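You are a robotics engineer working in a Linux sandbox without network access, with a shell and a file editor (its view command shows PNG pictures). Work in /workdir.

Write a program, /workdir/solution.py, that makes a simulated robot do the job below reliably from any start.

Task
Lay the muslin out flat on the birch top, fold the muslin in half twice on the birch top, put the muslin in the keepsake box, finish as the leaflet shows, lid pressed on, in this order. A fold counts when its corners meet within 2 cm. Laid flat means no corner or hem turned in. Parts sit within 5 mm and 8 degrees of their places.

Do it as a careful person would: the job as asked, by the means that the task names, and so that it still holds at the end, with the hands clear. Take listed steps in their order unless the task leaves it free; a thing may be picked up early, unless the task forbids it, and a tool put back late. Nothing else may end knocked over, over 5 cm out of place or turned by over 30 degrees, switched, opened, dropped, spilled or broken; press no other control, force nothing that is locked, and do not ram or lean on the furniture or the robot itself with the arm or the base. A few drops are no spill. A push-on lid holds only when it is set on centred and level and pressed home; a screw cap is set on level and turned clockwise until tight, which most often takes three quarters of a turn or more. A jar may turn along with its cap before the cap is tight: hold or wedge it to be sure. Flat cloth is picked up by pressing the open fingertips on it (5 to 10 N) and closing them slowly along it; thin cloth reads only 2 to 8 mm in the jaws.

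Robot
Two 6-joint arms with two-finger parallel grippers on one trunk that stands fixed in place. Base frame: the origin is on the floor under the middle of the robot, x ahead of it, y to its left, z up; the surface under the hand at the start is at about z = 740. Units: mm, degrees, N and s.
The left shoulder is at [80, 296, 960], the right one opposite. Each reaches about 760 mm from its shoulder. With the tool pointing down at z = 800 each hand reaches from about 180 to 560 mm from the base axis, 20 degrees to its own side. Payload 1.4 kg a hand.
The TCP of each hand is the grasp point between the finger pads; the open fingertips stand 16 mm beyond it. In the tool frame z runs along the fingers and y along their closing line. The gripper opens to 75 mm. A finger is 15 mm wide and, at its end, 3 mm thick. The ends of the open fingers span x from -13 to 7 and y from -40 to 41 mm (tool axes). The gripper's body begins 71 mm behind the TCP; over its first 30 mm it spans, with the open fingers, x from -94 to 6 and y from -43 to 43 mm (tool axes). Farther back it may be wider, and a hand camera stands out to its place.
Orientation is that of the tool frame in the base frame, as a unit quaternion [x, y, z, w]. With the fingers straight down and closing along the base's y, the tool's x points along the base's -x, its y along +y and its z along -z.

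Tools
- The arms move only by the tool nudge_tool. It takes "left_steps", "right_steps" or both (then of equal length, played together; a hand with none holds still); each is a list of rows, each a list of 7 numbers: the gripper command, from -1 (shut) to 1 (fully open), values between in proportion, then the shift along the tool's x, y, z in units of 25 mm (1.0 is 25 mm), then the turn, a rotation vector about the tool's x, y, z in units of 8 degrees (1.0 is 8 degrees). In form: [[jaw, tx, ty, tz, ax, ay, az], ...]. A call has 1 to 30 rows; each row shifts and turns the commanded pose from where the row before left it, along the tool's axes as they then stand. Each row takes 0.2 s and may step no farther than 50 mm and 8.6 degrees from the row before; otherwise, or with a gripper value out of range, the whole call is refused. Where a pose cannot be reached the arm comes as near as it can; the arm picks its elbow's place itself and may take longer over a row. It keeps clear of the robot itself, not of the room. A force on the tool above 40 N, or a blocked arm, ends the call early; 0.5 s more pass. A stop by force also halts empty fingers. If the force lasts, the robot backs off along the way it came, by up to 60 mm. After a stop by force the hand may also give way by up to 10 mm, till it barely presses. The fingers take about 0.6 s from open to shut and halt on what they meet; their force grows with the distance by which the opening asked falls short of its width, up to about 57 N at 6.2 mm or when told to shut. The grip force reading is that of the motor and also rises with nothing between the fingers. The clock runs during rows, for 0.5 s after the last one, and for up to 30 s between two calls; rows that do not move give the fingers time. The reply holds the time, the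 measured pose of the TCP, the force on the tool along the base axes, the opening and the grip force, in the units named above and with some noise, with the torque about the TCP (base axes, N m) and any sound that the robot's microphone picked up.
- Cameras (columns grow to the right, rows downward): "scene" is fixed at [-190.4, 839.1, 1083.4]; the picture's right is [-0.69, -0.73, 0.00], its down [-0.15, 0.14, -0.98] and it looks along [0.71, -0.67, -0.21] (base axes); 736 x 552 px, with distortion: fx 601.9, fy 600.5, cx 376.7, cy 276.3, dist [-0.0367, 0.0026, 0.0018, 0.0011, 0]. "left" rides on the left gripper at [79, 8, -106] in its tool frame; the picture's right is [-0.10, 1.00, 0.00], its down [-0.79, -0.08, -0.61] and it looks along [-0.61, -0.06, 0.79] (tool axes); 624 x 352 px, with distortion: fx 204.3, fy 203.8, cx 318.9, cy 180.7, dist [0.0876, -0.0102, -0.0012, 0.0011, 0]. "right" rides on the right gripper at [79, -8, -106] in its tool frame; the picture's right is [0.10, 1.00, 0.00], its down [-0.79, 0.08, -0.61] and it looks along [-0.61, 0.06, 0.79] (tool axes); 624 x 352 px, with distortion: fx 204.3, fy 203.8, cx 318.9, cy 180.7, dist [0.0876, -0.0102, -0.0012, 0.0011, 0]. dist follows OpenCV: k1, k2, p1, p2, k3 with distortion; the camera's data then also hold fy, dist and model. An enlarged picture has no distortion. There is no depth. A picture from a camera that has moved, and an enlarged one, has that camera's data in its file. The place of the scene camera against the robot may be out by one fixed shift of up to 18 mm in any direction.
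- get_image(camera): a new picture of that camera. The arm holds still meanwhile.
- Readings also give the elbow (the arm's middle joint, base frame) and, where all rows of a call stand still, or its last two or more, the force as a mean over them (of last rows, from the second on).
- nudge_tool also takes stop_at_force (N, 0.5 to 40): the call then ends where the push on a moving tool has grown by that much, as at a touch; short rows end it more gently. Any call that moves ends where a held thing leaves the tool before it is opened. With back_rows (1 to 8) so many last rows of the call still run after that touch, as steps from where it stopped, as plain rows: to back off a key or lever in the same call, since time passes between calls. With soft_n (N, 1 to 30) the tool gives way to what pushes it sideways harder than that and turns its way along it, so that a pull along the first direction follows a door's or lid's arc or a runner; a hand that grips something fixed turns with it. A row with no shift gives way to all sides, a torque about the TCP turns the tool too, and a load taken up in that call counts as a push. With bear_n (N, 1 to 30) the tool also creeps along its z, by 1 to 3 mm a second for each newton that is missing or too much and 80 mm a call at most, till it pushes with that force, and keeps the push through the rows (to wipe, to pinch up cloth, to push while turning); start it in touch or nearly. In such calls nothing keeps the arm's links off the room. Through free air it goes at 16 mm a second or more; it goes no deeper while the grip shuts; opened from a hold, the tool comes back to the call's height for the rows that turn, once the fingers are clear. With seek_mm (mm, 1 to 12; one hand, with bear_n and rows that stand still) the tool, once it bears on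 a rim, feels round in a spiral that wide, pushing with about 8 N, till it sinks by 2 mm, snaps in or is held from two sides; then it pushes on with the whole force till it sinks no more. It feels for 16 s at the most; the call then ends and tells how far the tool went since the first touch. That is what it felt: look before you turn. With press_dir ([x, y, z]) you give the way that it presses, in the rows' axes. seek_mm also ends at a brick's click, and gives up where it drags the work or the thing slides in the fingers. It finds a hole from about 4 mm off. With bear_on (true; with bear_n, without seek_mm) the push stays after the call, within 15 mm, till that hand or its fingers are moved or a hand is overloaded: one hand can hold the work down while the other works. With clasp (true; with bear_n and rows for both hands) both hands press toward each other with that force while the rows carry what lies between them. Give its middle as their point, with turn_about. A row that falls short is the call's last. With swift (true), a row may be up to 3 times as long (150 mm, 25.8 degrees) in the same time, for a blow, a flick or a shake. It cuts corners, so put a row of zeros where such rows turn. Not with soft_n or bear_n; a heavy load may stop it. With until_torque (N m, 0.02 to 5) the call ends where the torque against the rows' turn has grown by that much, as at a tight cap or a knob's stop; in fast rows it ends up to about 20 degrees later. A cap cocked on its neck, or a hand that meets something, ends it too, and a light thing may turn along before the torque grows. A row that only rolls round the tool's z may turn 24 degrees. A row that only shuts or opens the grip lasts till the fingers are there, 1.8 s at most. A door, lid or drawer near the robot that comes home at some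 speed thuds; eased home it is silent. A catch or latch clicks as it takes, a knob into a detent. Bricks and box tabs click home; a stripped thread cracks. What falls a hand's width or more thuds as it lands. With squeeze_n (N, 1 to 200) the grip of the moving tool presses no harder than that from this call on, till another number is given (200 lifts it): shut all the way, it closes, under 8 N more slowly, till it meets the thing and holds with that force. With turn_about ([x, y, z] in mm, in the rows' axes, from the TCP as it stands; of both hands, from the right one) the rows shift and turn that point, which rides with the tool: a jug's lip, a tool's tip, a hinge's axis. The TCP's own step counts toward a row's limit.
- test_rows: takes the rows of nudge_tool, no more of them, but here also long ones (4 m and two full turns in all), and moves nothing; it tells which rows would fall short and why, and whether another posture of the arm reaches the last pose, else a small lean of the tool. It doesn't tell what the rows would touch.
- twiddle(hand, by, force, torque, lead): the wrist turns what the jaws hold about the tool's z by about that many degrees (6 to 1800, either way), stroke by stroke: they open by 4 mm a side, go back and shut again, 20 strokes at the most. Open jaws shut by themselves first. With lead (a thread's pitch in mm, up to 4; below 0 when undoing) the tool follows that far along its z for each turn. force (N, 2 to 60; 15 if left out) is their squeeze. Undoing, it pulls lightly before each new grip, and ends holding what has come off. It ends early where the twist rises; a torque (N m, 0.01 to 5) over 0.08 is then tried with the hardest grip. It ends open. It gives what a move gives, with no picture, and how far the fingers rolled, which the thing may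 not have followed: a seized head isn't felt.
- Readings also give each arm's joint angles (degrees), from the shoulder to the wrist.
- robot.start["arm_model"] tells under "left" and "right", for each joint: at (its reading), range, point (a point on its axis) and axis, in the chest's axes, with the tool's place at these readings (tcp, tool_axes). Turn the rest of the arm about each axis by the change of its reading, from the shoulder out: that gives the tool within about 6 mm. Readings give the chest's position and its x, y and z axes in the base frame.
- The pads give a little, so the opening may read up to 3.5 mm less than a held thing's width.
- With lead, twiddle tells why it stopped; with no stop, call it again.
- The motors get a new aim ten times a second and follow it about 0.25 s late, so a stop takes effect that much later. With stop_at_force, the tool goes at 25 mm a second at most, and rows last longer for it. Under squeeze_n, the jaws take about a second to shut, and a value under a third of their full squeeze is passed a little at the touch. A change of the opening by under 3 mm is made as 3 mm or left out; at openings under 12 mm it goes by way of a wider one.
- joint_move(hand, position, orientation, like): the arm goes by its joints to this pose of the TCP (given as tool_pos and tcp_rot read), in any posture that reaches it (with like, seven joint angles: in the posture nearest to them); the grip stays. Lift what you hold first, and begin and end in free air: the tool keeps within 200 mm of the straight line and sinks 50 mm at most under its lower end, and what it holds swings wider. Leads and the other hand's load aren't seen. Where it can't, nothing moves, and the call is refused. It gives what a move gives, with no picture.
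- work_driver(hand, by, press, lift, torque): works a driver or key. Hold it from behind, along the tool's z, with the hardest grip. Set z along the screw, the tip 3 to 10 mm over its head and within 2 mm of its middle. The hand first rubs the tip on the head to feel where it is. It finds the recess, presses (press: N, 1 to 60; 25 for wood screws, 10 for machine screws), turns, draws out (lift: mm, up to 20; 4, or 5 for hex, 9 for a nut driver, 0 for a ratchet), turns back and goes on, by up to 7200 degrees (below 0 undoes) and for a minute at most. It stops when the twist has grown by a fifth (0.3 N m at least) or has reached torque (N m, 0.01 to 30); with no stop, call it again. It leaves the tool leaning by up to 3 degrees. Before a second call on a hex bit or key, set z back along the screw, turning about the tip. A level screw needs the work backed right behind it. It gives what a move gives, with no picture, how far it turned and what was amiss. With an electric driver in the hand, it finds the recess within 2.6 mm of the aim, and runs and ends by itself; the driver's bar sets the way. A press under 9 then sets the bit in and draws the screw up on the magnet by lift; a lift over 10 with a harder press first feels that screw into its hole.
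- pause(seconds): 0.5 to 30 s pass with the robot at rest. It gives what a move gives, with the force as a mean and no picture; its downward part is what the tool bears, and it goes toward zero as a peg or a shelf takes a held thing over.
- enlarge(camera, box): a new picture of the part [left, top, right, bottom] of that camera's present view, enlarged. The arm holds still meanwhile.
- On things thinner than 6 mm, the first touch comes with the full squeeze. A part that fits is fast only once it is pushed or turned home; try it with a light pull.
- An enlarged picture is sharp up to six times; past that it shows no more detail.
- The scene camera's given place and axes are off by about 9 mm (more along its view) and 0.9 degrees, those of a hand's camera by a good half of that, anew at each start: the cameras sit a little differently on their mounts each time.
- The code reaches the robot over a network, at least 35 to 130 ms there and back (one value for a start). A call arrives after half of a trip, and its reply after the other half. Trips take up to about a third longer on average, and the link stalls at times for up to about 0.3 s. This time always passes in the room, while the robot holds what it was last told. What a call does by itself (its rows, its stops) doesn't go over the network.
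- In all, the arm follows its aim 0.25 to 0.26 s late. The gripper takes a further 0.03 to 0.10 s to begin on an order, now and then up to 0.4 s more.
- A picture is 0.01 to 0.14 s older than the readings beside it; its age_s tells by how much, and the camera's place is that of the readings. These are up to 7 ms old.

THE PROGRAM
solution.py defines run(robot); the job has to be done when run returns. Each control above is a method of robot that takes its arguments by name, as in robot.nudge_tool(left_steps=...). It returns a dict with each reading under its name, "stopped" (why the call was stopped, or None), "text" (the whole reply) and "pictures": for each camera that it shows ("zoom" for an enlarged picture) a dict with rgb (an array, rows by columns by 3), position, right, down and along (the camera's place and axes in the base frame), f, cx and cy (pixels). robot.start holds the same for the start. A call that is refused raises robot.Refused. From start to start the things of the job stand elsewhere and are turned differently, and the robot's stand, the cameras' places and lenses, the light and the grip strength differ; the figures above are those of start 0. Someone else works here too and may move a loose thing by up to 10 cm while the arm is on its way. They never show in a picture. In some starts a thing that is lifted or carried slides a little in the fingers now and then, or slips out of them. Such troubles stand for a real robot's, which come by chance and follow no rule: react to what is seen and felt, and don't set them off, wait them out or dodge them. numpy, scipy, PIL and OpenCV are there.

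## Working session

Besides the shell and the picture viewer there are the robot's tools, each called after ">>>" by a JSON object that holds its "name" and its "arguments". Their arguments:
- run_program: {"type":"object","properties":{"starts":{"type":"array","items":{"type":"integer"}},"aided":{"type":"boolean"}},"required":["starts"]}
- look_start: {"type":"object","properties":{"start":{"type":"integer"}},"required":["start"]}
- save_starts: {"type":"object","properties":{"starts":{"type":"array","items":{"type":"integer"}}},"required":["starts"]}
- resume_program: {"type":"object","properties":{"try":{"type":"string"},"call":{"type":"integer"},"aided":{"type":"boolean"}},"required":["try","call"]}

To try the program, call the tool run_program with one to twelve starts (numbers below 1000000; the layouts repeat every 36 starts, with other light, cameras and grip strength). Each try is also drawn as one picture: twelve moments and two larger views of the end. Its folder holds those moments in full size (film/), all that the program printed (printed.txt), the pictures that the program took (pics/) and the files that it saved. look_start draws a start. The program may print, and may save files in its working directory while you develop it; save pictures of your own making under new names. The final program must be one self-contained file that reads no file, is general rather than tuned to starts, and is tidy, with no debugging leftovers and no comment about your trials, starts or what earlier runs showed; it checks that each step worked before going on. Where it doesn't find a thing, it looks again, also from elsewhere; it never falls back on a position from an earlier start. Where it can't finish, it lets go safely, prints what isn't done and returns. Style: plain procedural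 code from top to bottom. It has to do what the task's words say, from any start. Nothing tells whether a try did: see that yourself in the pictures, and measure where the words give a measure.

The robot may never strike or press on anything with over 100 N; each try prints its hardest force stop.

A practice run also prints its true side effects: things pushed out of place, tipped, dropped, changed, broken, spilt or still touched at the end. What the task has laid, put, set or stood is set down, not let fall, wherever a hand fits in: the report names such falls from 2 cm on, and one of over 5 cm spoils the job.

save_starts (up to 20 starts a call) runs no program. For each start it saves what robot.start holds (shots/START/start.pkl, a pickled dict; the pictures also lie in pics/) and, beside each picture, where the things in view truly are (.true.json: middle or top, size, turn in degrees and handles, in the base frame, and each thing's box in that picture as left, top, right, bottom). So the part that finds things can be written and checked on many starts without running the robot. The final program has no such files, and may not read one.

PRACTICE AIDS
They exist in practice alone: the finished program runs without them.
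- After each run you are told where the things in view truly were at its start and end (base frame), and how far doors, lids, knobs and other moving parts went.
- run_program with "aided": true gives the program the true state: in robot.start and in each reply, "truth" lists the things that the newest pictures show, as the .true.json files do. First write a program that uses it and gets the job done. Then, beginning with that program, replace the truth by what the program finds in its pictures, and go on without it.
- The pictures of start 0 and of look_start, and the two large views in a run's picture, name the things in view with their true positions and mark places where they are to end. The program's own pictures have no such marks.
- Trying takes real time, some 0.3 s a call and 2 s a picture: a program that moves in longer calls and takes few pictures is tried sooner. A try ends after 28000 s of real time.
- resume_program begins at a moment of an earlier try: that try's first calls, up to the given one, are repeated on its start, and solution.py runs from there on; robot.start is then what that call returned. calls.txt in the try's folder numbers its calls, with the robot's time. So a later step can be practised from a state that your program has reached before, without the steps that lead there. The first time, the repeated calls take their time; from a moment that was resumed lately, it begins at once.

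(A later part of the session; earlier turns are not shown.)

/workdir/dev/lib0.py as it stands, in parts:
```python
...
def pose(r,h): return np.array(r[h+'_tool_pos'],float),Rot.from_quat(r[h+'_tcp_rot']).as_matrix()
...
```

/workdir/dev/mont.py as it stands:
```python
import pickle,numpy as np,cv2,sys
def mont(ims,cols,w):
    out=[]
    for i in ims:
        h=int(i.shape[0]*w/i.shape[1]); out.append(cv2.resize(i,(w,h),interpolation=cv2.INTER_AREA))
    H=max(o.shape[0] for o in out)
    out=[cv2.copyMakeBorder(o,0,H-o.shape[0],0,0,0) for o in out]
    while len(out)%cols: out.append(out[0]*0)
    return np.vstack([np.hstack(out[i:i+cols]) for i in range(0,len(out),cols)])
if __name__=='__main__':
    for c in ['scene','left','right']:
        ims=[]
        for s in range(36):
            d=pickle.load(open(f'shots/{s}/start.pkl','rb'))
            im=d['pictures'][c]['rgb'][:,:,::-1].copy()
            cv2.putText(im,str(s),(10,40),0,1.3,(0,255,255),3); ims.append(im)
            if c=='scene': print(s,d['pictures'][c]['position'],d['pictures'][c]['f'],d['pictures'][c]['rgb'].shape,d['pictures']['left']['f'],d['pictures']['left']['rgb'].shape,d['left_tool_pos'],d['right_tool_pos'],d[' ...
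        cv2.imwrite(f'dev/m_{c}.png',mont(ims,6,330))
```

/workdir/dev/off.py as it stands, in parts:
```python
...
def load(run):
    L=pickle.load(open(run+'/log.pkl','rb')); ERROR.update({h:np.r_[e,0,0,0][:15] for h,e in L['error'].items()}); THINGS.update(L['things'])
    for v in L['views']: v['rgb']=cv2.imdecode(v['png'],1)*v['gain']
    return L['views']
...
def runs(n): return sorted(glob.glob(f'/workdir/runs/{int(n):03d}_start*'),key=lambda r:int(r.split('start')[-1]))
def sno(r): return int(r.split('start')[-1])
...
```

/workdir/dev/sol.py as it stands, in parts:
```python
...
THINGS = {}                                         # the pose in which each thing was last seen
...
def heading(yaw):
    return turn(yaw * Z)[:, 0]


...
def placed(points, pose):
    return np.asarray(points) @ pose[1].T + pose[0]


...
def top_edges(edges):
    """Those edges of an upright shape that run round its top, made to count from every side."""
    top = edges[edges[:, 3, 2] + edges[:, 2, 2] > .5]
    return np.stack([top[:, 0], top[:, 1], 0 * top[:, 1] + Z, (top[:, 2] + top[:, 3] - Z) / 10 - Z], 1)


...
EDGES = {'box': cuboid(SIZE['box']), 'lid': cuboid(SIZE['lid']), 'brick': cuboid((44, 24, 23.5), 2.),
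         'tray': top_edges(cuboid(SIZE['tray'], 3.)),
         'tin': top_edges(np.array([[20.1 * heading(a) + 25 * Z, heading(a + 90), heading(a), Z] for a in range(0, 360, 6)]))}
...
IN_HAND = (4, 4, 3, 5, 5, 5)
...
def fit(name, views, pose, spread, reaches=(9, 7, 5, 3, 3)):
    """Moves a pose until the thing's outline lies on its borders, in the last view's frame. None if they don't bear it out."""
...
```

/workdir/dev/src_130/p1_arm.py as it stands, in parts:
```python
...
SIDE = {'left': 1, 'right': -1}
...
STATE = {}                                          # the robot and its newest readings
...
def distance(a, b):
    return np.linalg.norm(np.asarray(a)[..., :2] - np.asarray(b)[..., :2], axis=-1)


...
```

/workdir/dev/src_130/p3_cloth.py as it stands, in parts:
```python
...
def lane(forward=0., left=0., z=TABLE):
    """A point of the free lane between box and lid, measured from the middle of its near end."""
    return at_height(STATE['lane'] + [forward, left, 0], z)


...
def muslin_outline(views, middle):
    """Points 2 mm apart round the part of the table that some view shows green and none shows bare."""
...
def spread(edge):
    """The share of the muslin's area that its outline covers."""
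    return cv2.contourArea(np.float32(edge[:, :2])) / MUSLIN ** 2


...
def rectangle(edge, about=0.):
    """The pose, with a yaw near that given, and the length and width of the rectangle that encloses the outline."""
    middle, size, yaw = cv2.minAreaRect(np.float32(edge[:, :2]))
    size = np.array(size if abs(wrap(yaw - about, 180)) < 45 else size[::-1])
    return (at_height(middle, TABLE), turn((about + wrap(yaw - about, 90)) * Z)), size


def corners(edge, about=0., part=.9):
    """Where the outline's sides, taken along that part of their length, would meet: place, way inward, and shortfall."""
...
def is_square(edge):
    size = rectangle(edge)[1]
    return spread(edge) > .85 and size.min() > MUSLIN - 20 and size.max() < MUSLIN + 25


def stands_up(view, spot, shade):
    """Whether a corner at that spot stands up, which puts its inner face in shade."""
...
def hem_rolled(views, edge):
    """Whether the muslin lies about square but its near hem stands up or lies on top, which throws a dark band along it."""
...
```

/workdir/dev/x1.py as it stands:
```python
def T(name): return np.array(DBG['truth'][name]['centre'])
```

View /workdir/dev/a.png

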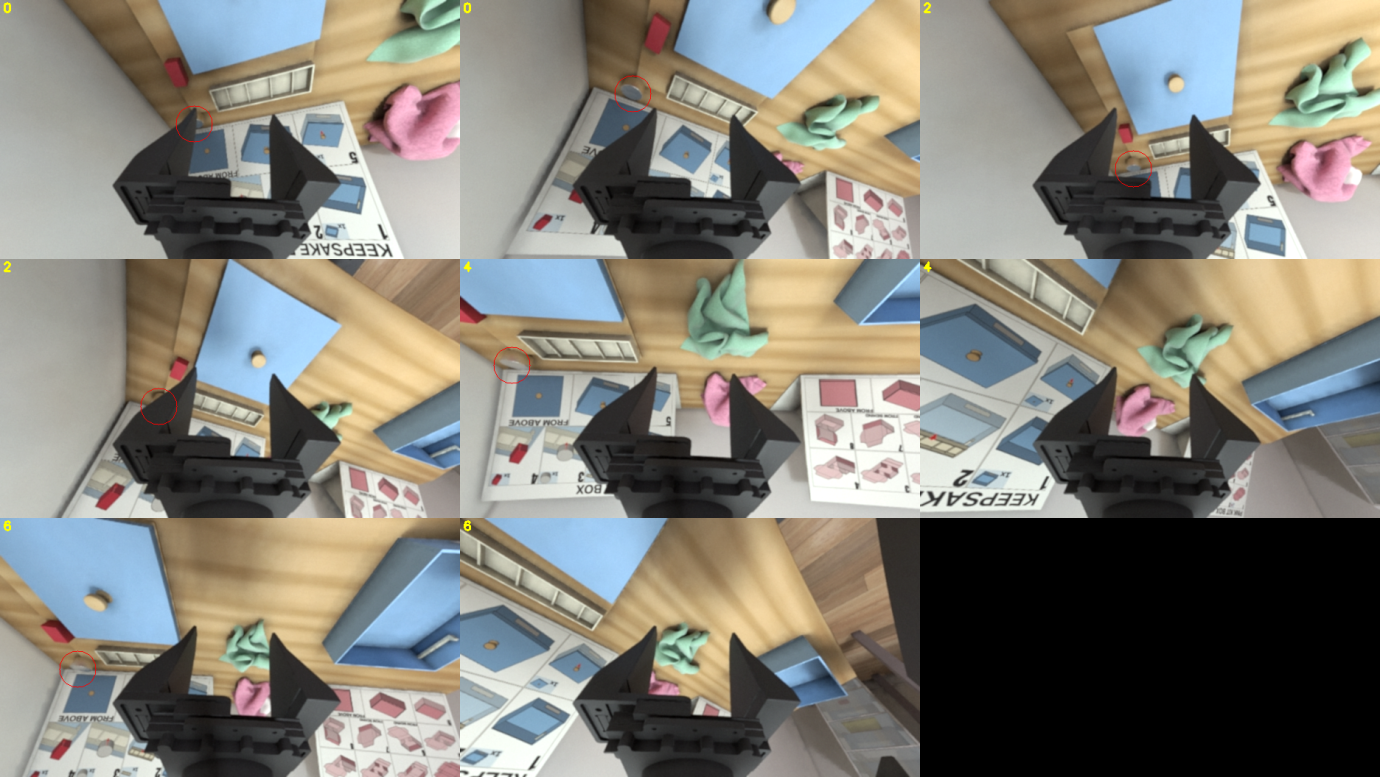

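```bash
cd /workdir; for s in 72 74 76 79 81 87 89 92 94 96 99; do awk -v s=$s '/STATE/{st=$0} / area /{ar=$0} /FLAT/{sub(/.*STATE/,"",st); sub(/.*area/,"",ar); a=substr(ar,1,6); printf "%s %s %s", s, a, st} /MEET once/{sub(/.*once/,""); print " | once",$0} /ERR twice/{sub(/.*twice/,""); print "       twice",$0}' runs/130_start$s/out.txt; done
cd dev; cat > t123.py <<'E'
from off import *
import sol
def tin_edges(R): return top_edges(np.array([[R*heading(a)+25*Z,heading(a+90),heading(a),Z] for a in range(0,360,6)]))
for n in (130,126):
  for r in runs(n):
    try: V=load(r)
    except Exception: continue
    W=[v for v in V if 'look_at_held' in v['tag'] and 'insert' in v['tag'] and 'tooth tin' in v['truth'] and v['truth']['tooth tin']['centre'][2]>800 and abs(v['truth']['tooth tin']['centre'][1]-v['truth']['keepsake box']['centre'][1])<20]
    if not W: continue
    v=W[-1]; T=v['truth']; THINGS.update(v['things']); tc=np.array(T['tooth tin']['centre']); bc=np.array(T['keepsake box']['centre']); yc=np.array(T['little tray']['centre'])
    box=fit('box',[v],THINGS['box'],(1.5,4,.5,.1,.1,1)) or THINGS['box']; be=box[0]+35*Z-bc; out=[]
    tray=fit('tray',[v],THINGS['tray'],(3,3,1,.5,.5,2),(5,3,3))
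    for R in (20.1,20.5,20.8):
        EDGES['tin']=tin_edges(R); p=fit('tin',[v],(tc-12.5*Z+be,np.eye(3)),IN_HAND)
        out.append(None if p is None else placed(12.5*Z,p)-tc-be)
    print(n,sno(r),'true rel box',tc-bc,'tray',yc-bc,'err',*out,'tray err',tray and placed(10*Z,tray)-yc-be)
E
python3 t123.py
```

```text
72  0.99   2:-3,-2,1(3) 1:1,11,15(9) 3:2,-3,1(2) 0:2,1,15(1) | once  [ 26. 271. 273. 255. 258.   4.]
72  1.01   2:0,-3,1(3) 1:2,8,5(9) 3:-3,5,1(5) 0:3,3,11(3) | once  [ 12. 275. 270. 272. 267.   6.]
       twice  [[-4, -3, -1], [-5, -1, -8], [4, 2, 5], [6, 2, 5]]
74  0.98   0:4,-1,15(4) 1:2,0,9(5) 3:1,5,16(7) 2:-2,3,4(1) | once  [273. 272.  18.   4. 265. 264.]
       twice  [[-1, -1, 5], [1, 1, -4], [1, 3, 0], [-1, -3, -1]]
76  1.01   3:-1,1,3(2) 2:0,3,4(4) 0:2,4,7(6) 1:-3,3,7(1) | once  [265. 284.  11.  26. 257. 275.]
76  1.01   3:1,-1,7(1) 2:1,1,6(3) 0:2,1,1(5) 1:3,10,16(11) | once  [264. 272.   5.  19. 267. 274.]
       twice  [[0, -6, -4], [2, 7, 2], [-1, 3, -4], [-1, -4, 6]]
79  0.99   3:7,11,15(10) 0:0,0,3(3) 2:-2,1,7(1) 1:5,2,9(7) | once  [ 13. 276. 268. 268. 260.  14.]
       twice  [[-6, -5, -6], [-3, -2, -2], [8, -3, -4], [1, 9, 12]]
81  0.99   3:-2,-1,3(5) 2:-3,5,3(5) 0:2,-3,2(2) 1:6,4,5(6) | once  [271. 271.   1.   2. 270. 270.]
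       twice  [[-1, -4, 1], [0, 2, -1], [0, 1, -2], [1, 1, 3]]
87  1.00   0:3,2,2(5) 1:2,0,5(3) 3:4,16,22(12) 2:0,-1,10(1) | once  [273. 276.  29.  10. 254. 256.]
87  1.02   0:2,-1,4(3) 1:0,0,7(4) 3:10,15,7(9) 2:1,-1,6(4) | once  [275. 279.  23.   7. 256. 260.]
       twice  [[3, -5, 10], [3, 1, -4], [1, 0, -4], [-8, 5, -2]]
89  0.99   0:3,0,12(4) 1:13,2,14(10) 3:-1,2,12(6) 2:1,-2,5(1) | once  [274. 279.  17.   8. 265. 270.]
89  1.03   0:-2,-1,1(1) 1:5,3,11(8) 3:-2,1,5(2) 2:1,1,2(3) | once  [276. 278.   7.   6. 273. 275.]
       twice  [[5, -2, 3], [-6, 3, -1], [-2, 2, -1], [4, -4, -1]]
92  0.99   3:0,8,5(6) 2:-8,1,1(-0) 0:4,0,5(3) 1:5,2,1(7) | once  [272. 279.  13.  13. 262. 269.]
       twice  [[6, -10, -1], [0, 6, -1], [-11, -2, 1], [4, 7, 0]]
92  1.01   0:0,3,3(6) 1:7,0,8(7) 3:5,2,3(7) 2:3,5,22(6) | once  [273. 271.   6.  23. 269. 266.]
       twice  [[4, 5, 4], [-3, -3, -5], [-2, -5, -1], [1, 3, 3]]
94  0.99   0:8,3,9(9) 1:6,7,8(8) 3:6,7,16(9) 2:-6,1,2(-0) | once  [263. 272.  14.  14. 256. 264.]
94  1.02   0:0,3,1(6) 1:11,12,15(12) 3:3,8,14(7) 2:0,0,1(3) | once  [260. 274.  12.  20. 256. 270.]
       twice  [[4, 2, 8], [-8, 8, -7], [-1, -5, 0], [5, -6, -1]]
96  0.97   0:3,0,4(3) 1:12,2,15(9) 3:4,7,8(6) 2:0,2,16(6) | once  [271. 272.  18.  17. 257. 257.]
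       twice  [[5, 0, 8], [-1, 4, -4], [1, -3, -3], [-5, -1, -1]]
99  0.99   3:11,18,0(12) 2:-3,2,7(-1) 0:0,-4,1(2) 1:8,2,1(9) | once  [264. 268.   9.   7. 264. 267.]
       twice  [[1, -6, -1], [-1, 3, -1], [2, 1, -1], [-2, 2, 2]]
130 72 true rel box [70.  0. 43.] tray [72. -2. 11.] err [-0.2 -0.9  0.4] [ 0.  -0.9 -0.2] [ 0.  -0.8 -0.4] tray err [-0.9  0.5  0.1]
130 74 true rel box [69.  1. 46.] tray [69.  2. 11.] err [-0.7 -0.7  0.6] [-0.7 -0.8  0.4] [-0.5 -0.8 -0.1] tray err [ 0.9 -1.1 -0.5]
130 76 true rel box [69. -1. 44.] tray [69.  0. 11.] err [ 0.7  0.  -0.3] [ 0.8 -0.  -0.7] [ 0.7 -0.2 -0.8] tray err [ 0.9  0.1 -0.9]
130 79 true rel box [68.  2. 48.] tray [73. -1. 11.] err [-0.  -1.1  1. ] [ 0.3 -1.   0.3] [ 0.7 -1.  -0.3] tray err [-0.1 -0.6 -0.3]
130 81 true rel box [72. -1. 46.] tray [72.  0. 11.] err [-1.2  0.2  0.8] [-0.7  0.1  0.1] [-0.5  0.2 -0.4] tray err [ 0.1  0.9 -0.1]
130 87 true rel box [68.  0. 44.] tray [69.  1. 11.] err [ 1.3 -0.9 -0.5] [ 0.2 -0.6  0.4] [ 0.5 -0.7 -0.1] tray err [ 0.9 -0.4 -0.2]
130 89 true rel box [72.  2. 43.] tray [72.  3. 11.] err [-1.5 -1.7  1.7] [-1.1 -1.7  1. ] [-0.5 -1.7  0.2] tray err [-0.4 -1.4 -0. ]
130 92 true rel box [70.  2. 45.] tray [70.  2. 11.] err [-1.  -0.4  1.2] [-1.  -0.4  0.8] [-1.  -0.5  0.5] tray err [-0.4 -0.8 -0.1]
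130 94 true rel box [68.  1. 44.] tray [73.  2. 11.] err [ 0.2 -0.3 -0.4] [ 0.6 -0.3 -1.3] [ 0.8 -0.3 -1.8] tray err [-0.3  0.2  0.1]
130 96 true rel box [70.  2. 47.] tray [72.  2. 11.] err [ 0.4 -1.5 -0.7] [ 0.3 -1.4 -0.9] [ 0.6 -1.3 -1.3] tray err [-0.1 -0.3 -0.2]
130 99 true rel box [72.  0. 47.] tray [69.  1. 11.] err [-0.2  0.   0.6] [0.  0.  0.1] [-0.1  0.1  0. ] tray err [ 1.3 -0.2 -0.4]
126 0 true rel box [69.  0. 43.] tray [70. -1. 11.] err [ 0.3 -0.4  0.8] [ 1.1 -0.5 -0.3] [ 1.1 -0.4 -0.6] tray err [-0.2  0.   0.2]
126 1 true rel box [75.  1. 44.] tray [73.  1. 11.] err [-2.  -0.6  1.3] [-1.9 -0.9  1. ] [-1.9 -1.   0.8] tray err [-2.4 -0.5 -1.1]
126 2 true rel box [67. -1. 46.] tray [70.  1. 11.] err [-0.4 -1.   1. ] [-0.2 -0.9  0.5] [-0.1 -0.9  0.2] tray err [ 0.1  0.1 -0.4]
126 5 true rel box [70.  0. 41.] tray [71.  0. 11.] err [-0.5 -0.3  1.3] [-0.1 -0.3  0.6] [ 0.2 -0.4  0.2] tray err [0.3 0.5 0.3]
126 8 true rel box [71. -1. 46.] tray [70.  0. 11.] err [-0.9 -0.6  1.2] [-0.7 -0.7  0.7] [-0.6 -0.8  0.4] tray err [ 0.4 -0.9 -0.3]
126 15 true rel box [69.  0. 45.] tray [71.  0. 11.] err [-0.7 -0.6  0.9] [-0.3 -0.6  0.2] [-0.4 -0.7  0. ] tray err [ 0.2 -0.5 -0.3]
126 21 true rel box [73.  0. 42.] tray [69. -1. 11.] err [-1.4 -0.4  1.3] [-1.3 -0.4  0.9] [-1.1 -0.4  0.6] tray err [ 0.7  0.4 -0.5]
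126 35 true rel box [68. -1. 45.] tray [70.  0. 11.] err [-0.1 -0.1  0.5] [-0.2 -0.1  0.4] [-0.1 -0.1  0. ] tray err [ 0.5 -0.7 -0.2]
```

View /workdir/start0/pics/000_scene.png

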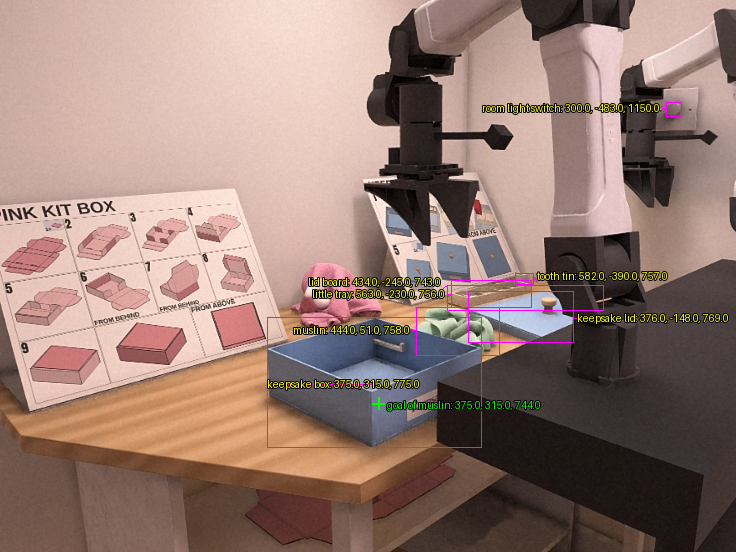

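```bash
cd /workdir; for s in 72 74 76 79 81 87 89 92 94 96 99; do echo "== $s"; awk '/ area /{a=$0; sub(/.*area /,"",a); printf "\n%s ", substr(a,1,4)} /STATE/{st=$0; sub(/.*STATE/,"",st); printf "%s", st} /FLAT/{printf " FLAT"} /uncurl ->/{u=$0; sub(/.*None/,"",u); printf " C%s", substr(u,1,14)} /unroll_hem ->/{printf " UNROLL"} /shake_out ->/{printf " flip"} /pinch False/{printf " x"} /fetch_muslin/{printf " fetch"} /MARK twice/{printf " FOLD2"}' runs/130_start$s/out.txt | awk '{ if ($0 ~ /:/) print; else printf "%s; ", $0 }'; echo; done
```

```text
== 72
; 0.18  flip; 0.70  flip; 0.78  flip; 0.88  3:11,7,11(15) 0:16,-23,1(-4) 2:4,-1,9(4) 1:10,33,1(12) UNROLL
0.95  3:0,2,6(4) 0:-21,0,1(-10) 2:2,-2,8(1) 1:21,14,0(17) flip
0.99  2:-3,-2,1(3) 1:1,11,15(9) 3:2,-3,1(2) 0:2,1,15(1) FLAT
0.50 ; 0.50  flip; 0.89  flip; 0.99  2:-1,-4,1(3) 1:11,18,10(14) 3:-2,3,1(4) 0:5,4,11(3) C ['right', -1,
1.01  2:0,-3,1(3) 1:2,8,5(9) 3:-3,5,1(5) 0:3,3,11(3) FLAT
0.50  FOLD2; 
== 74
; 0.18  flip; 0.90  3:6,-35,1(-23) 2:1,4,11(7) 0:13,-1,1(12) 1:3,2,2(5) flip
0.98  0:4,-1,15(4) 1:2,0,9(5) 3:1,5,16(7) 2:-2,3,4(1) FLAT
0.51  FOLD2; 
== 76
; 0.18  x flip; 0.21  flip; 0.50  flip; 0.74  flip; 0.97  0:7,1,7(6) 1:-4,8,1(4) 3:5,-3,3(5) 2:-1,0,3(1) flip
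0.97  3:-2,2,14(2) 2:-8,3,9(-1) 0:5,4,7(8) 1:-3,2,7(0) UNROLL
1.01  3:-1,1,3(2) 2:0,3,4(4) 0:2,4,7(6) 1:-3,3,7(1) FLAT x
0.96  3:-1,3,3(4) 2:1,4,4(6) 0:-1,8,6(6) 1:-3,3,5(1)
0.51 ; 0.51  flip; 0.54  flip; 0.60  flip; 0.76  flip; 0.89  3:5,10,19(7) 2:-4,4,11(2) 0:22,7,1(1) 1:6,16,19(15) UNROLL
0.95  3:-2,4,4(3) 2:1,2,1(4) 0:16,7,1(2) 1:14,16,24(19) C ['right', 1, 
0.95  3:0,3,4(3) 2:2,0,1(4) 0:20,7,1(1) 1:14,20,17(21) flip
0.81  UNROLL; 0.90  flip; 0.96  3:3,1,15(1) 2:1,3,13(3) 0:4,1,1(7) 1:15,24,17(17) UNROLL
1.01  3:0,-1,7(2) 2:0,2,6(3) 0:4,1,2(6) 1:16,24,17(16) C ['right', 1, 
1.01  3:1,-1,7(1) 2:1,1,6(3) 0:2,1,1(5) 1:3,10,16(11) FLAT
0.51  FOLD2; 
== 79
; 0.20  flip; 0.66  flip; 0.96  2:-3,0,1(1) 1:19,24,1(18) 3:-2,3,1(5) 0:2,0,6(2) flip
0.99  3:6,11,15(9) 0:0,0,3(2) 2:-1,1,7(1) 1:18,19,14(17) C ['right', 1, 
0.99  3:7,11,15(10) 0:0,0,3(3) 2:-2,1,7(1) 1:5,2,9(7) FLAT
0.51  FOLD2; 
== 81
; 0.21  flip; 0.65  flip; 0.99  3:-2,-1,3(5) 2:-3,5,3(5) 0:2,-3,2(2) 1:6,4,5(6) FLAT
0.51  FOLD2; 
== 87
; 0.21  flip; 0.74  flip; 0.89  3:-3,15,1(-3) 2:3,-3,1(5) 0:15,-26,8(-7) 1:6,-1,5(6) flip
0.96  0:-3,2,2(0) 1:3,1,14(1) 3:3,16,22(12) 2:0,0,10(2) UNROLL
1.00  0:3,2,2(5) 1:2,0,5(3) 3:4,16,22(12) 2:0,-1,10(1) FLAT
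0.51 ; 0.51  flip; 0.80  UNROLL; 0.88  flip; 0.98  0:2,1,14(3) 1:7,6,20(7) 3:10,15,7(9) 2:2,-1,6(4) UNROLL
1.02  0:2,-1,4(3) 1:0,0,7(4) 3:10,15,7(9) 2:1,-1,6(4) FLAT
0.51  FOLD2; 
== 89
; 0.20  flip; 0.91  3:6,-22,1(-12) 2:1,1,9(6) 0:16,-14,1(5) 1:6,2,1(8) flip
0.99  0:3,0,12(4) 1:13,2,14(10) 3:-1,2,12(6) 2:1,-2,5(1) FLAT
0.52 ; 0.52  flip; 0.87  UNROLL; 0.92  flip; 0.99  0:3,-1,14(3) 1:9,2,13(3) 3:-2,1,4(2) 2:1,2,2(4) UNROLL
1.03  0:-2,-1,1(1) 1:5,3,11(8) 3:-2,1,5(2) 2:1,1,2(3) FLAT
0.52  FOLD2; 
== 92
; 0.23  flip; 0.78  x flip; 0.84  flip; 0.99  3:0,8,5(6) 2:-8,1,1(-0) 0:4,0,5(3) 1:5,2,1(7) FLAT
0.51  FOLD2; 0.41  flip; 0.86  3:40,24,3(-2) 2:11,49,1(24) 0:6,5,3(9) 1:7,8,1(12) UNROLL
0.86  flip; 1.00  0:-2,4,3(6) 1:15,3,15(12) 3:19,20,18(21) 2:5,4,22(4) C ['right', -1, C ['left', 1, n
1.01  0:0,3,3(6) 1:7,0,8(7) 3:5,2,3(7) 2:3,5,22(6) FLAT
0.51  FOLD2; 
== 94
; 0.21  flip; 0.59  flip; 0.89  3:7,0,0(-1) 2:-8,-1,8(1) 0:15,-4,1(11) 1:3,1,3(5) C ['left', 1, n
0.89  3:7,1,0(1) 2:-8,-1,8(-0) 0:14,-5,1(10) 1:2,1,3(4) flip
0.99  0:8,3,9(9) 1:6,7,8(8) 3:6,7,16(9) 2:-6,1,2(-0) FLAT
0.51 ; 0.51  flip; 0.87  UNROLL; 0.92  flip; 1.02  0:0,3,1(6) 1:11,12,15(12) 3:3,8,14(7) 2:0,0,1(3) FLAT
0.53  FOLD2; 
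== 96
; 0.21  flip; 0.72  flip; 0.97  0:3,0,4(3) 1:12,2,15(9) 3:4,7,8(6) 2:0,2,16(6) FLAT
0.51  FOLD2; 
== 99
; 0.19  flip; 0.55  flip; 0.99  3:11,18,0(12) 2:-3,2,7(-1) 0:0,-4,1(2) 1:8,2,1(9) FLAT x
0.95  3:9,6,0(7) 2:0,6,1(5) 0:1,-3,1(4) 1:9,10,1(14)
0.52  FOLD2; 
```

```bash
cd /workdir/dev; cat > t124.py <<'E'
from off import *
import os
def work(r):
    V=load(r); STATE.update(pickle.load(open(r+'/log.pkl','rb'))['state']); O=[v for v in V if 'see_muslin' in v['tag'] and 'pinch_middle' not in v['tag']]; out=[]
    for k in range(len(O)//2):
        views=O[2*k:2*k+2]; m=views[1]['truth']['muslin']
        if m['lies_open']<.88: continue
        edge=muslin_outline(views,lane(120))
        if edge is None or not is_square(edge): continue
        C=np.array(m['own_corners'],float); pose,size=rectangle(edge); c9=corners(edge); c3=corners(edge,0,.35); row=[]
        for (end,h),(p,inw,gap) in c9.items():
            i=np.argmin(distance(C,p)); d=(C[i]-p)@pose[1]*[-end,-SIDE[h],1]
            row.append((end,d[0],d[1],d[2],gap,c3[end,h][2],stands_up(views[(h=='left')==(end>0)],p+gap*inw,.81-.03*end),stands_up(views[(h=='left')==(end>0)],p+gap*inw,.86-.03*end)))
        out.append((r,k,spread(edge),hem_rolled(views,edge),np.array(row,float),m['lies_open']))
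    return out
if __name__=='__main__':
    from multiprocessing import Pool
    R=sum(Pool(2).map(work,runs(129)+runs(130)),[]); pickle.dump(R,open('t124.pkl','wb')); print(len(R))
E
time python3 t124.py; cat > t125.py <<'E'
import pickle,numpy as np
np.set_printoptions(precision=1,suppress=True,linewidth=200)
R=pickle.load(open('t124.pkl','rb')); G=[r for r in R if r[2]>.96 and not r[3]]; print(len(R),len(G))
A=np.vstack([r[4] for r in G]); A=A[A[:,4]>6.5]; A=A[np.argsort(A[:,4])]
for a in A[A[:,4]<15]: print('%+d in %3.0f %3.0f z %3.0f | gap %4.1f %4.1f up %d %d'%tuple(a))
for l9,l3 in ((13,10.5),(11,9.5),(10,9),(9,8)):
    ok=[r for r in G if r[4][:,4].max()<=l9 and r[4][:,5].max()<=l3]; b=np.array([np.hypot(r[4][:,1],r[4][:,2]).max() for r in ok]); print(l9,l3,len(ok),np.sort(b).round()[::-1][:14])
E
python3 t125.py
```

```text
139
139 86
+1 in   2   2 z   1 | gap  6.6  4.9 up 1 1
+1 in  -3   0 z   1 | gap  6.6  8.4 up 0 0
-1 in   4   5 z   2 | gap  6.7  3.4 up 1 1
-1 in   5   0 z   1 | gap  6.7  6.5 up 0 1
-1 in  -1   8 z   9 | gap  6.8  6.6 up 0 0
+1 in   1  16 z   1 | gap  6.8  5.6 up 1 1
+1 in   1   5 z   2 | gap  6.8  3.7 up 0 0
-1 in   9   4 z  11 | gap  6.8  4.4 up 1 1
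-1 in   9   2 z  12 | gap  6.8  5.5 up 1 1
-1 in   8   1 z  12 | gap  6.8  5.5 up 1 1
+1 in   5   2 z   1 | gap  6.9  6.4 up 0 0
+1 in   4   3 z   9 | gap  6.9  2.5 up 1 1
-1 in   5   4 z   8 | gap  6.9  3.5 up 1 1
+1 in   2  -1 z   1 | gap  6.9  4.3 up 0 0
+1 in   5   2 z   3 | gap  6.9  4.2 up 0 0
+1 in   2   1 z   1 | gap  7.0 -0.6 up 0 0
-1 in   1   1 z  11 | gap  7.0  6.5 up 1 1
+1 in   8  -1 z   1 | gap  7.0 -3.4 up 0 0
-1 in   4  10 z  16 | gap  7.1  7.2 up 1 1
+1 in   9   5 z   1 | gap  7.2  4.4 up 0 0
+1 in   3   8 z  14 | gap  7.2  6.5 up 1 1
+1 in   1   5 z  16 | gap  7.2  2.7 up 1 1
-1 in   7  -0 z   8 | gap  7.2  6.9 up 0 1
-1 in  -1   7 z   1 | gap  7.2  6.7 up 0 0
+1 in   2   1 z   1 | gap  7.2  4.8 up 1 1
+1 in   2   4 z   1 | gap  7.2  4.9 up 1 1
+1 in   5   2 z   9 | gap  7.3  4.9 up 1 1
+1 in   6   4 z   1 | gap  7.3  5.8 up 0 0
-1 in  -2  10 z   1 | gap  7.3  2.7 up 1 1
+1 in   4   8 z  22 | gap  7.3  9.1 up 0 1
-1 in  -2   7 z   1 | gap  7.4  6.0 up 0 0
-1 in   9   3 z  12 | gap  7.4  5.1 up 1 1
-1 in   2   6 z   1 | gap  7.4  8.0 up 0 0
-1 in  10   4 z  18 | gap  7.4  1.0 up 1 1
+1 in   2  -2 z   4 | gap  7.5  4.1 up 0 0
-1 in  -2  11 z   2 | gap  7.5  2.9 up 1 1
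+1 in   3   3 z   1 | gap  7.5  7.1 up 0 0
-1 in   0  16 z  22 | gap  7.6  2.1 up 1 1
+1 in   3   3 z   1 | gap  7.6  6.3 up 1 1
-1 in   5   3 z  11 | gap  7.6  7.4 up 1 1
-1 in   6   7 z   8 | gap  7.6  6.6 up 1 1
-1 in   6   8 z   9 | gap  7.7  6.8 up 1 1
-1 in  11   5 z  18 | gap  7.8 -0.0 up 1 1
-1 in   7   8 z  10 | gap  7.9  7.1 up 0 1
-1 in   7  -2 z   1 | gap  8.0  9.8 up 0 1
+1 in   3   2 z   9 | gap  8.2  5.2 up 1 1
+1 in   4   0 z   1 | gap  8.3  4.5 up 1 1
+1 in   3   0 z   1 | gap  8.4  6.6 up 0 0
-1 in   5   2 z  13 | gap  8.4  6.7 up 1 1
-1 in   1   1 z  11 | gap  8.4  6.7 up 1 1
+1 in   4   2 z   1 | gap  8.4  4.9 up 0 0
+1 in   4   6 z  14 | gap  8.5  9.5 up 0 1
-1 in   8   3 z   9 | gap  8.6  0.7 up 1 1
-1 in  12   2 z  15 | gap  8.6  7.3 up 1 1
+1 in  10  15 z   7 | gap  8.6  6.7 up 0 0
-1 in  -0   9 z   1 | gap  8.7  2.3 up 0 1
+1 in   9  11 z   0 | gap  8.8 12.5 up 1 1
-1 in  -3  13 z   1 | gap  8.8  4.5 up 0 1
+1 in   4   2 z   1 | gap  8.9 -1.5 up 0 0
+1 in   8   2 z   1 | gap  8.9  7.5 up 1 1
-1 in   9   7 z  14 | gap  8.9  7.3 up 1 1
-1 in  -0   9 z   1 | gap  9.0  3.3 up 0 1
-1 in   6  13 z  15 | gap  9.0 11.9 up 1 1
+1 in  -3  -1 z   1 | gap  9.0  9.0 up 1 1
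+1 in   6   7 z  16 | gap  9.0  4.5 up 1 1
-1 in   6  11 z  15 | gap  9.0  9.5 up 1 1
-1 in   2   1 z  11 | gap  9.0  8.4 up 1 1
-1 in   2   8 z   5 | gap  9.1  7.4 up 0 0
-1 in   4  10 z  12 | gap  9.2  7.2 up 1 1
-1 in   7   6 z  16 | gap  9.2  8.8 up 1 1
-1 in   7  11 z   8 | gap  9.2  8.7 up 0 1
-1 in   1  11 z  15 | gap  9.3  7.9 up 1 1
-1 in  11   6 z  13 | gap  9.5  4.9 up 1 1
+1 in  10  11 z   7 | gap  9.5  7.4 up 0 0
-1 in  14   6 z  13 | gap  9.5  1.5 up 1 1
-1 in   6  11 z   4 | gap  9.5  8.4 up 1 1
-1 in   6   0 z   9 | gap  9.5  6.8 up 1 1
-1 in   8   6 z  11 | gap  9.6  9.4 up 1 1
+1 in  12   9 z   9 | gap  9.7  6.2 up 0 0
-1 in   7  11 z  15 | gap  9.7 10.2 up 1 1
+1 in   6   2 z   1 | gap  9.8  8.9 up 0 0
-1 in   1  10 z   1 | gap  9.8  2.1 up 1 1
-1 in   7  17 z  20 | gap  9.8  4.0 up 1 1
-1 in  13   2 z  14 | gap  9.8  4.5 up 1 1
+1 in  11   5 z  20 | gap  9.9  1.4 up 0 0
-1 in   2  13 z   4 | gap 10.0  3.1 up 1 1
+1 in   6  11 z   8 | gap 10.1  9.0 up 1 1
-1 in  15  10 z   1 | gap 10.2 10.1 up 0 1
-1 in  17  10 z   1 | gap 10.3 10.9 up 0 1
-1 in   6  10 z   1 | gap 10.4 10.7 up 0 1
-1 in  14   1 z  15 | gap 10.4  7.4 up 1 1
+1 in   7  10 z  10 | gap 10.5  8.4 up 1 1
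+1 in  16   2 z   1 | gap 10.5  0.8 up 0 0
-1 in  18  -0 z  18 | gap 10.7  5.6 up 1 1
+1 in   3  10 z  16 | gap 10.9 -6.6 up 1 1
+1 in   7   9 z   8 | gap 11.0 11.2 up 1 1
+1 in  10   6 z   1 | gap 11.4  7.6 up 0 0
-1 in  14  11 z   1 | gap 11.6 12.4 up 1 1
+1 in   4  16 z  22 | gap 11.7 -0.1 up 1 1
+1 in   8   3 z   3 | gap 11.8 11.2 up 0 0
-1 in  15   3 z  15 | gap 12.0  5.2 up 1 1
-1 in  11  12 z  15 | gap 12.1  9.1 up 1 1
-1 in  12  22 z   1 | gap 12.4  8.8 up 0 1
-1 in  11  18 z   0 | gap 12.4  7.6 up 0 1
+1 in   7  11 z   8 | gap 12.9 12.3 up 1 1
+1 in   8  13 z   4 | gap 12.9  8.2 up 1 1
-1 in  13   9 z   3 | gap 13.0 12.6 up 1 1
+1 in  20  23 z   1 | gap 13.7 15.1 up 0 0
-1 in  26   7 z   1 | gap 13.9  2.0 up 0 1
-1 in   5  16 z   5 | gap 14.0 15.6 up 1 1
-1 in  11  18 z  10 | gap 14.3  9.3 up 1 1
+1 in  13  14 z  27 | gap 14.4 12.8 up 1 1
-1 in   7   9 z   1 | gap 14.4  8.1 up 0 0
13 10.5 50 [25. 22. 19. 18. 18. 18. 16. 16. 16. 16. 15. 14. 13. 13.]
11 9.5 42 [19. 18. 18. 16. 16. 14. 13. 13. 13. 13. 12. 12. 12. 11.]
10 9 36 [19. 18. 16. 13. 13. 13. 13. 12. 12. 11. 11. 11. 10. 10.]
9 8 25 [18. 13. 12. 11. 11. 10. 10. 10. 10.  9.  9.  9.  8.  8.]
real	0m19.639s
user	0m31.974s
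sys	0m4.817s
```

```bash
cd /workdir; for s in 72 74 76 79 87 89 94 96 99; do echo "== $s"; grep -E "recognise|take |insert|pack ->|set_down|hook_lid|press_home|slide_box" runs/130_start$s/out.txt | sed -E 's/^\[([0-9]+) t([0-9]+)\] */\2 /; s/recognise ([a-z]+) True.*/R\1/; s/ \[.*//; s/ -> /:/' | cut -d' ' -f2- | tr '\n' ',' ; echo; done; sed -n '/MARK stowed/,/DONE tray/p' runs/130_start89/out.txt | cut -c1-200; ls runs/130_start72 runs/130_start72/pics | head -30
```

```text
== 72
Rtray,Rtin,Rbrick,Rlid,take right lid True 26.4,set_down:True,Rbox,Rbox,slide_box:None,Rbox,slide_box:None,Rbox,slide_box:None,Rbox,Rbox,Rbox,slide_box:None,Rtray,take right tray True 49.8,set_down:True,Rbox,Rtray,take left tray True 49.8,insert:.,pack:True,Rtin,take right tin True 39.6,set_down:True,Rbox,Rtin,take left tin True 39.6,insert:.,pack:True,Rbrick,take right brick True 23.8,set_down:True,Rbox,Rbrick,take left brick True 23.8,insert:.,pack:True,Rlid,take right lid True 26.4,set_down:True,Rbox,Rlid,take left lid True 26.4,hook_lid:.,press_home:True,pack:True,
== 74
Rtray,Rtin,Rbrick,Rlid,take right lid True 26.5,set_down:True,Rbox,Rbox,slide_box:None,Rbox,slide_box:None,Rbox,slide_box:None,Rbox,Rbox,Rbox,slide_box:None,Rtray,take right tray True 49.8,set_down:True,Rbox,Rtray,take left tray True 50.0,insert:.,pack:True,Rtin,take right tin False 67.2,Rtin,take right tin True 39.2,set_down:True,Rbox,Rtin,take left tin True 39.5,insert:.,pack:True,Rbrick,take right brick True 24.0,set_down:True,Rbox,Rbrick,take left brick True 24.0,insert:.,insert:.,insert:.,pack:True,Rlid,take right lid True 26.5,set_down:True,Rbox,Rlid,take left lid True 26.5,hook_lid:.,press_home:True,pack:True,
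== 76
Rtray,Rtin,recognise brick False ,Rbrick,Rlid,take right lid True 26.7,set_down:True,Rbox,Rbox,slide_box:None,Rbox,slide_box:None,Rbox,slide_box:None,Rbox,Rbox,Rbox,slide_box:None,Rtray,take right tray False 74.8,Rtray,take right tray True 49.7,set_down:True,Rbox,Rtray,take left tray True 50.0,insert:.,pack:True,Rtin,take right tin True 39.4,set_down:True,Rbox,Rtin,take left tin True 39.4,insert:.,pack:True,Rbrick,take right brick True 24.0,set_down:True,Rbox,Rbrick,take left brick True 24.0,insert:.,pack:True,Rlid,take right lid True 26.5,set_down:True,Rbox,Rlid,take left lid True 26.7,
== 79
Rtray,Rtin,recognise brick False ,Rbrick,Rlid,take right lid True 26.6,set_down:True,Rbox,Rbox,slide_box:None,Rbox,slide_box:None,Rbox,slide_box:None,Rbox,Rbox,Rbox,slide_box:None,Rtray,take right tray True 49.7,set_down:True,Rbox,Rtray,take left tray True 50.0,insert:.,pack:True,Rtin,take right tin True 39.2,set_down:True,Rbox,Rtin,take left tin True 39.2,insert:.,pack:True,Rbrick,take right brick True 24.1,set_down:True,Rbox,Rbrick,take left brick True 24.1,insert:.,pack:True,Rlid,take right lid True 26.6,set_down:True,Rbox,Rlid,take left lid True 26.6,hook_lid:.,press_home:True,pack:True,
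== 87
Rtray,Rtin,recognise brick False ,Rbrick,Rlid,take right lid True 26.5,set_down:True,Rbox,Rbox,slide_box:None,Rbox,slide_box:None,Rbox,slide_box:None,Rbox,Rbox,Rbox,slide_box:None,Rtray,take right tray True 49.8,set_down:True,Rbox,Rtray,take left tray True 49.8,insert:.,pack:True,Rtin,take right tin True 41.0,set_down:True,Rbox,Rtin,take left tin True 39.4,insert:.,pack:True,Rbrick,take right brick True 24.0,set_down:True,Rbox,Rbrick,take left brick True 24.0,insert:.,pack:True,Rlid,take right lid True 26.5,set_down:True,Rbox,Rlid,take left lid True 26.5,hook_lid:.,press_home:True,pack:True,
== 89
Rtray,Rtin,Rbrick,Rlid,take right lid True 26.7,set_down:True,Rbox,Rbox,slide_box:None,Rbox,slide_box:None,Rbox,slide_box:None,Rbox,Rbox,Rbox,slide_box:None,Rtray,take right tray True 49.8,set_down:True,Rbox,Rtray,take left tray False 74.9,pack:False,Rbox,Rtray,take left tray True 49.8,insert:.,insert:.,insert:.,set_down:True,pack:False,Rbox,Rtray,take left tray True 49.8,insert:.,pack:True,Rtin,take right tin True 39.3,set_down:True,Rbox,Rtin,take left tin True 39.3,insert:.,pack:True,Rbrick,take right brick True 23.8,set_down:True,Rbox,Rbrick,take left brick True 23.8,insert:.,insert:.,pack:True,Rlid,take right lid True 24.8,set_down:True,Rbox,Rlid,take left lid True 26.7,hook_lid:.,press_home:True,pack:True,
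== 94
Rtray,Rtin,recognise brick False ,Rbrick,Rlid,take right lid True 26.7,set_down:True,Rbox,Rbox,slide_box:None,Rbox,slide_box:None,Rbox,slide_box:None,Rbox,Rbox,Rbox,slide_box:None,Rtray,take right tray True 49.9,set_down:True,Rbox,Rtray,take left tray False 75.1,pack:False,Rbox,Rtray,take left tray True 49.9,insert:.,pack:True,Rtin,take right tin True 41.5,set_down:True,Rbox,Rtin,take left tin True 39.4,insert:.,pack:True,Rbrick,take right brick True 23.8,set_down:True,Rbox,Rbrick,take left brick True 24.1,insert:.,pack:True,Rlid,take right lid True 26.7,set_down:True,Rbox,Rlid,take left lid True 26.7,hook_lid:.,press_home:True,pack:True,
== 96
Rtray,Rtin,Rbrick,Rlid,take right lid True 26.7,set_down:True,Rbox,Rbox,slide_box:None,Rbox,slide_box:None,Rbox,slide_box:None,Rbox,Rbox,Rbox,slide_box:None,Rtray,take right tray True 49.9,set_down:True,Rbox,Rtray,take left tray True 49.9,insert:.,pack:True,Rtin,take right tin True 40.3,set_down:True,Rbox,Rtin,take left tin True 39.4,insert:.,pack:True,Rbrick,take right brick True 24.1,set_down:True,Rbox,Rbrick,take left brick True 23.8,insert:.,pack:True,Rlid,take right lid True 26.4,set_down:True,Rbox,Rlid,take left lid True 26.7,hook_lid:.,press_home:True,pack:True,
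== 99
Rtray,Rtin,recognise brick False ,Rbrick,Rlid,take right lid True 26.6,set_down:True,Rbox,Rbox,slide_box:None,Rbox,slide_box:None,Rbox,slide_box:None,Rbox,Rbox,Rbox,slide_box:None,Rtray,take right tray True 49.7,set_down:True,Rbox,Rtray,take left tray True 49.7,insert:.,pack:True,Rtin,take right tin True 39.9,set_down:True,Rbox,Rtin,take left tin True 39.5,insert:.,pack:True,Rbrick,take right brick True 23.8,set_down:True,Rbox,Rbrick,take left brick True 23.8,insert:.,pack:True,Rlid,take right lid True 26.6,set_down:True,Rbox,Rlid,take left lid True 26.6,hook_lid:.,press_home:True,pack:True,
[481 t646] MARK stowed
[485 t650]   recognise box True err [1.9 3.3 0.6] yaw -0.3 tilt 0/0
[507 t674]   recognise box True err [-1.6  1.7  0.1] yaw -0.5 tilt 0/0
[508 t675]   slide_box -> None []
[512 t680]   recognise tray True err [-0.1 -1.5 -2.3] yaw -0.2 tilt 0/0
[512 t680]    plan right tray (array([ 501.9, -228.8,  766.7]), array([2., 0., 0.]), (49.3, 75)) err [-0.1 -1.5 -2.3] yaw -0.2 tilt 0/0
[514 t682]    plan right tray (array([ 501.7, -231.1,  765.8]), array([1., 0., 0.]), (49.3, 75)) err [-0.3 -3.9 -3.2] yaw -0.6 tilt 0/0
[525 t692]   take right tray True 49.8 [-10.6   0.9  24.1]
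[543 t710]   set_down -> True ['right', 'tray']
[548 t716]   recognise box True err [-0.7  1.2 -0. ] yaw -0.4 tilt 0/0
[552 t721]   recognise tray True err [-1.  -0.2  1.2] yaw 0.0 tilt 1/0
[552 t721]    plan left tray (array([313.1,   0.8, 764.2]), array([0., 0., 0.]), (49.3, 75)) err [-1.  -0.2  1.2] yaw 0.0 tilt 1/0
[554 t723]    plan left tray (array([313.1,   0.8, 763.5]), array([0., 0., 0.]), (49.3, 75)) err [-0.9 -0.2  0.5] yaw 0.1 tilt 0/0
[570 t736]   take left tray False 74.9 [-6.5  1.4 24.1]
[570 t736]   pack -> False ['tray']
[575 t743]   recognise box True err [-0.9  0.8  0. ] yaw -0.5 tilt 0/0
[579 t748]   recognise tray True err [-1.6 -0.1  1.7] yaw -0.4 tilt 1/0
[579 t748]    plan left tray (array([311.4,  81.8, 764.7]), array([1., 0., 0.]), (49.3, 75)) err [-1.6 -0.1  1.7] yaw -0.4 tilt 1/0
[581 t750]    plan left tray (array([311.9,  81.6, 763.1]), array([1., 0., 0.]), (49.3, 75)) err [-1.1 -0.3  0.1] yaw -0.3 tilt 0/0
[593 t760]   take left tray True 49.8 [-8.7 -0.2 22.5]
[612 t777]   insert -> . ['tray']
[626 t788]   insert -> . ['tray']
[648 t803]   insert -> . ['tray']
[669 t824]   set_down -> True ['left', 'tray']
[669 t824]   pack -> False ['tray']
[674 t830]   recognise box True err [-0.7  1.7  0. ] yaw -0.4 tilt 0/0
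[678 t836]   recognise tray True err [-1.1  0.7  1. ] yaw -0.2 tilt 1/0
[678 t836]    plan left tray (array([311.9,   2.5, 764. ]), array([1., 0., 0.]), (49.3, 75)) err [-1.1  0.7  1. ] yaw -0.2 tilt 1/0
[680 t838]    plan left tray (array([312.5,   2. , 763.2]), array([1., 0., 0.]), (49.3, 75)) err [-0.5  0.1  0.2] yaw -0.2 tilt 0/0
[692 t848]   take left tray True 49.8 [-9.6 -1.3 22.4]
[719 t870]   insert -> . ['tray']
[727 t878]   seated tray True err [-1.5  1.7  0.1] yaw -0.4 tilt 0/0
[727 t878]     truth tray [72.  3. 11.] -89.0 0 [776.0, 796.0] box [323.0, 319.0, 775.0] -89.0
[727 t878] MEET seated [26. 14.  9. 20. 21. 10.]
[727 t878]   pack -> True ['tray']
[728 t880] MARK tray
[728 t880] DONE tray
runs/130_start72:
calls.txt
film
film.png
log.pkl
out.txt
pics
printed.txt
solution.py

runs/130_start72/pics:
000_left.json
000_left.png
000_right.json
000_right.png
000_scene.json
000_scene.png
005_left.json
005_left.png
007_left.json
007_left.png
009_left.json
009_left.png
012_left.json
012_left.png
014_left.json
014_left.png
017_left.json
017_left.png
019_left.json
```

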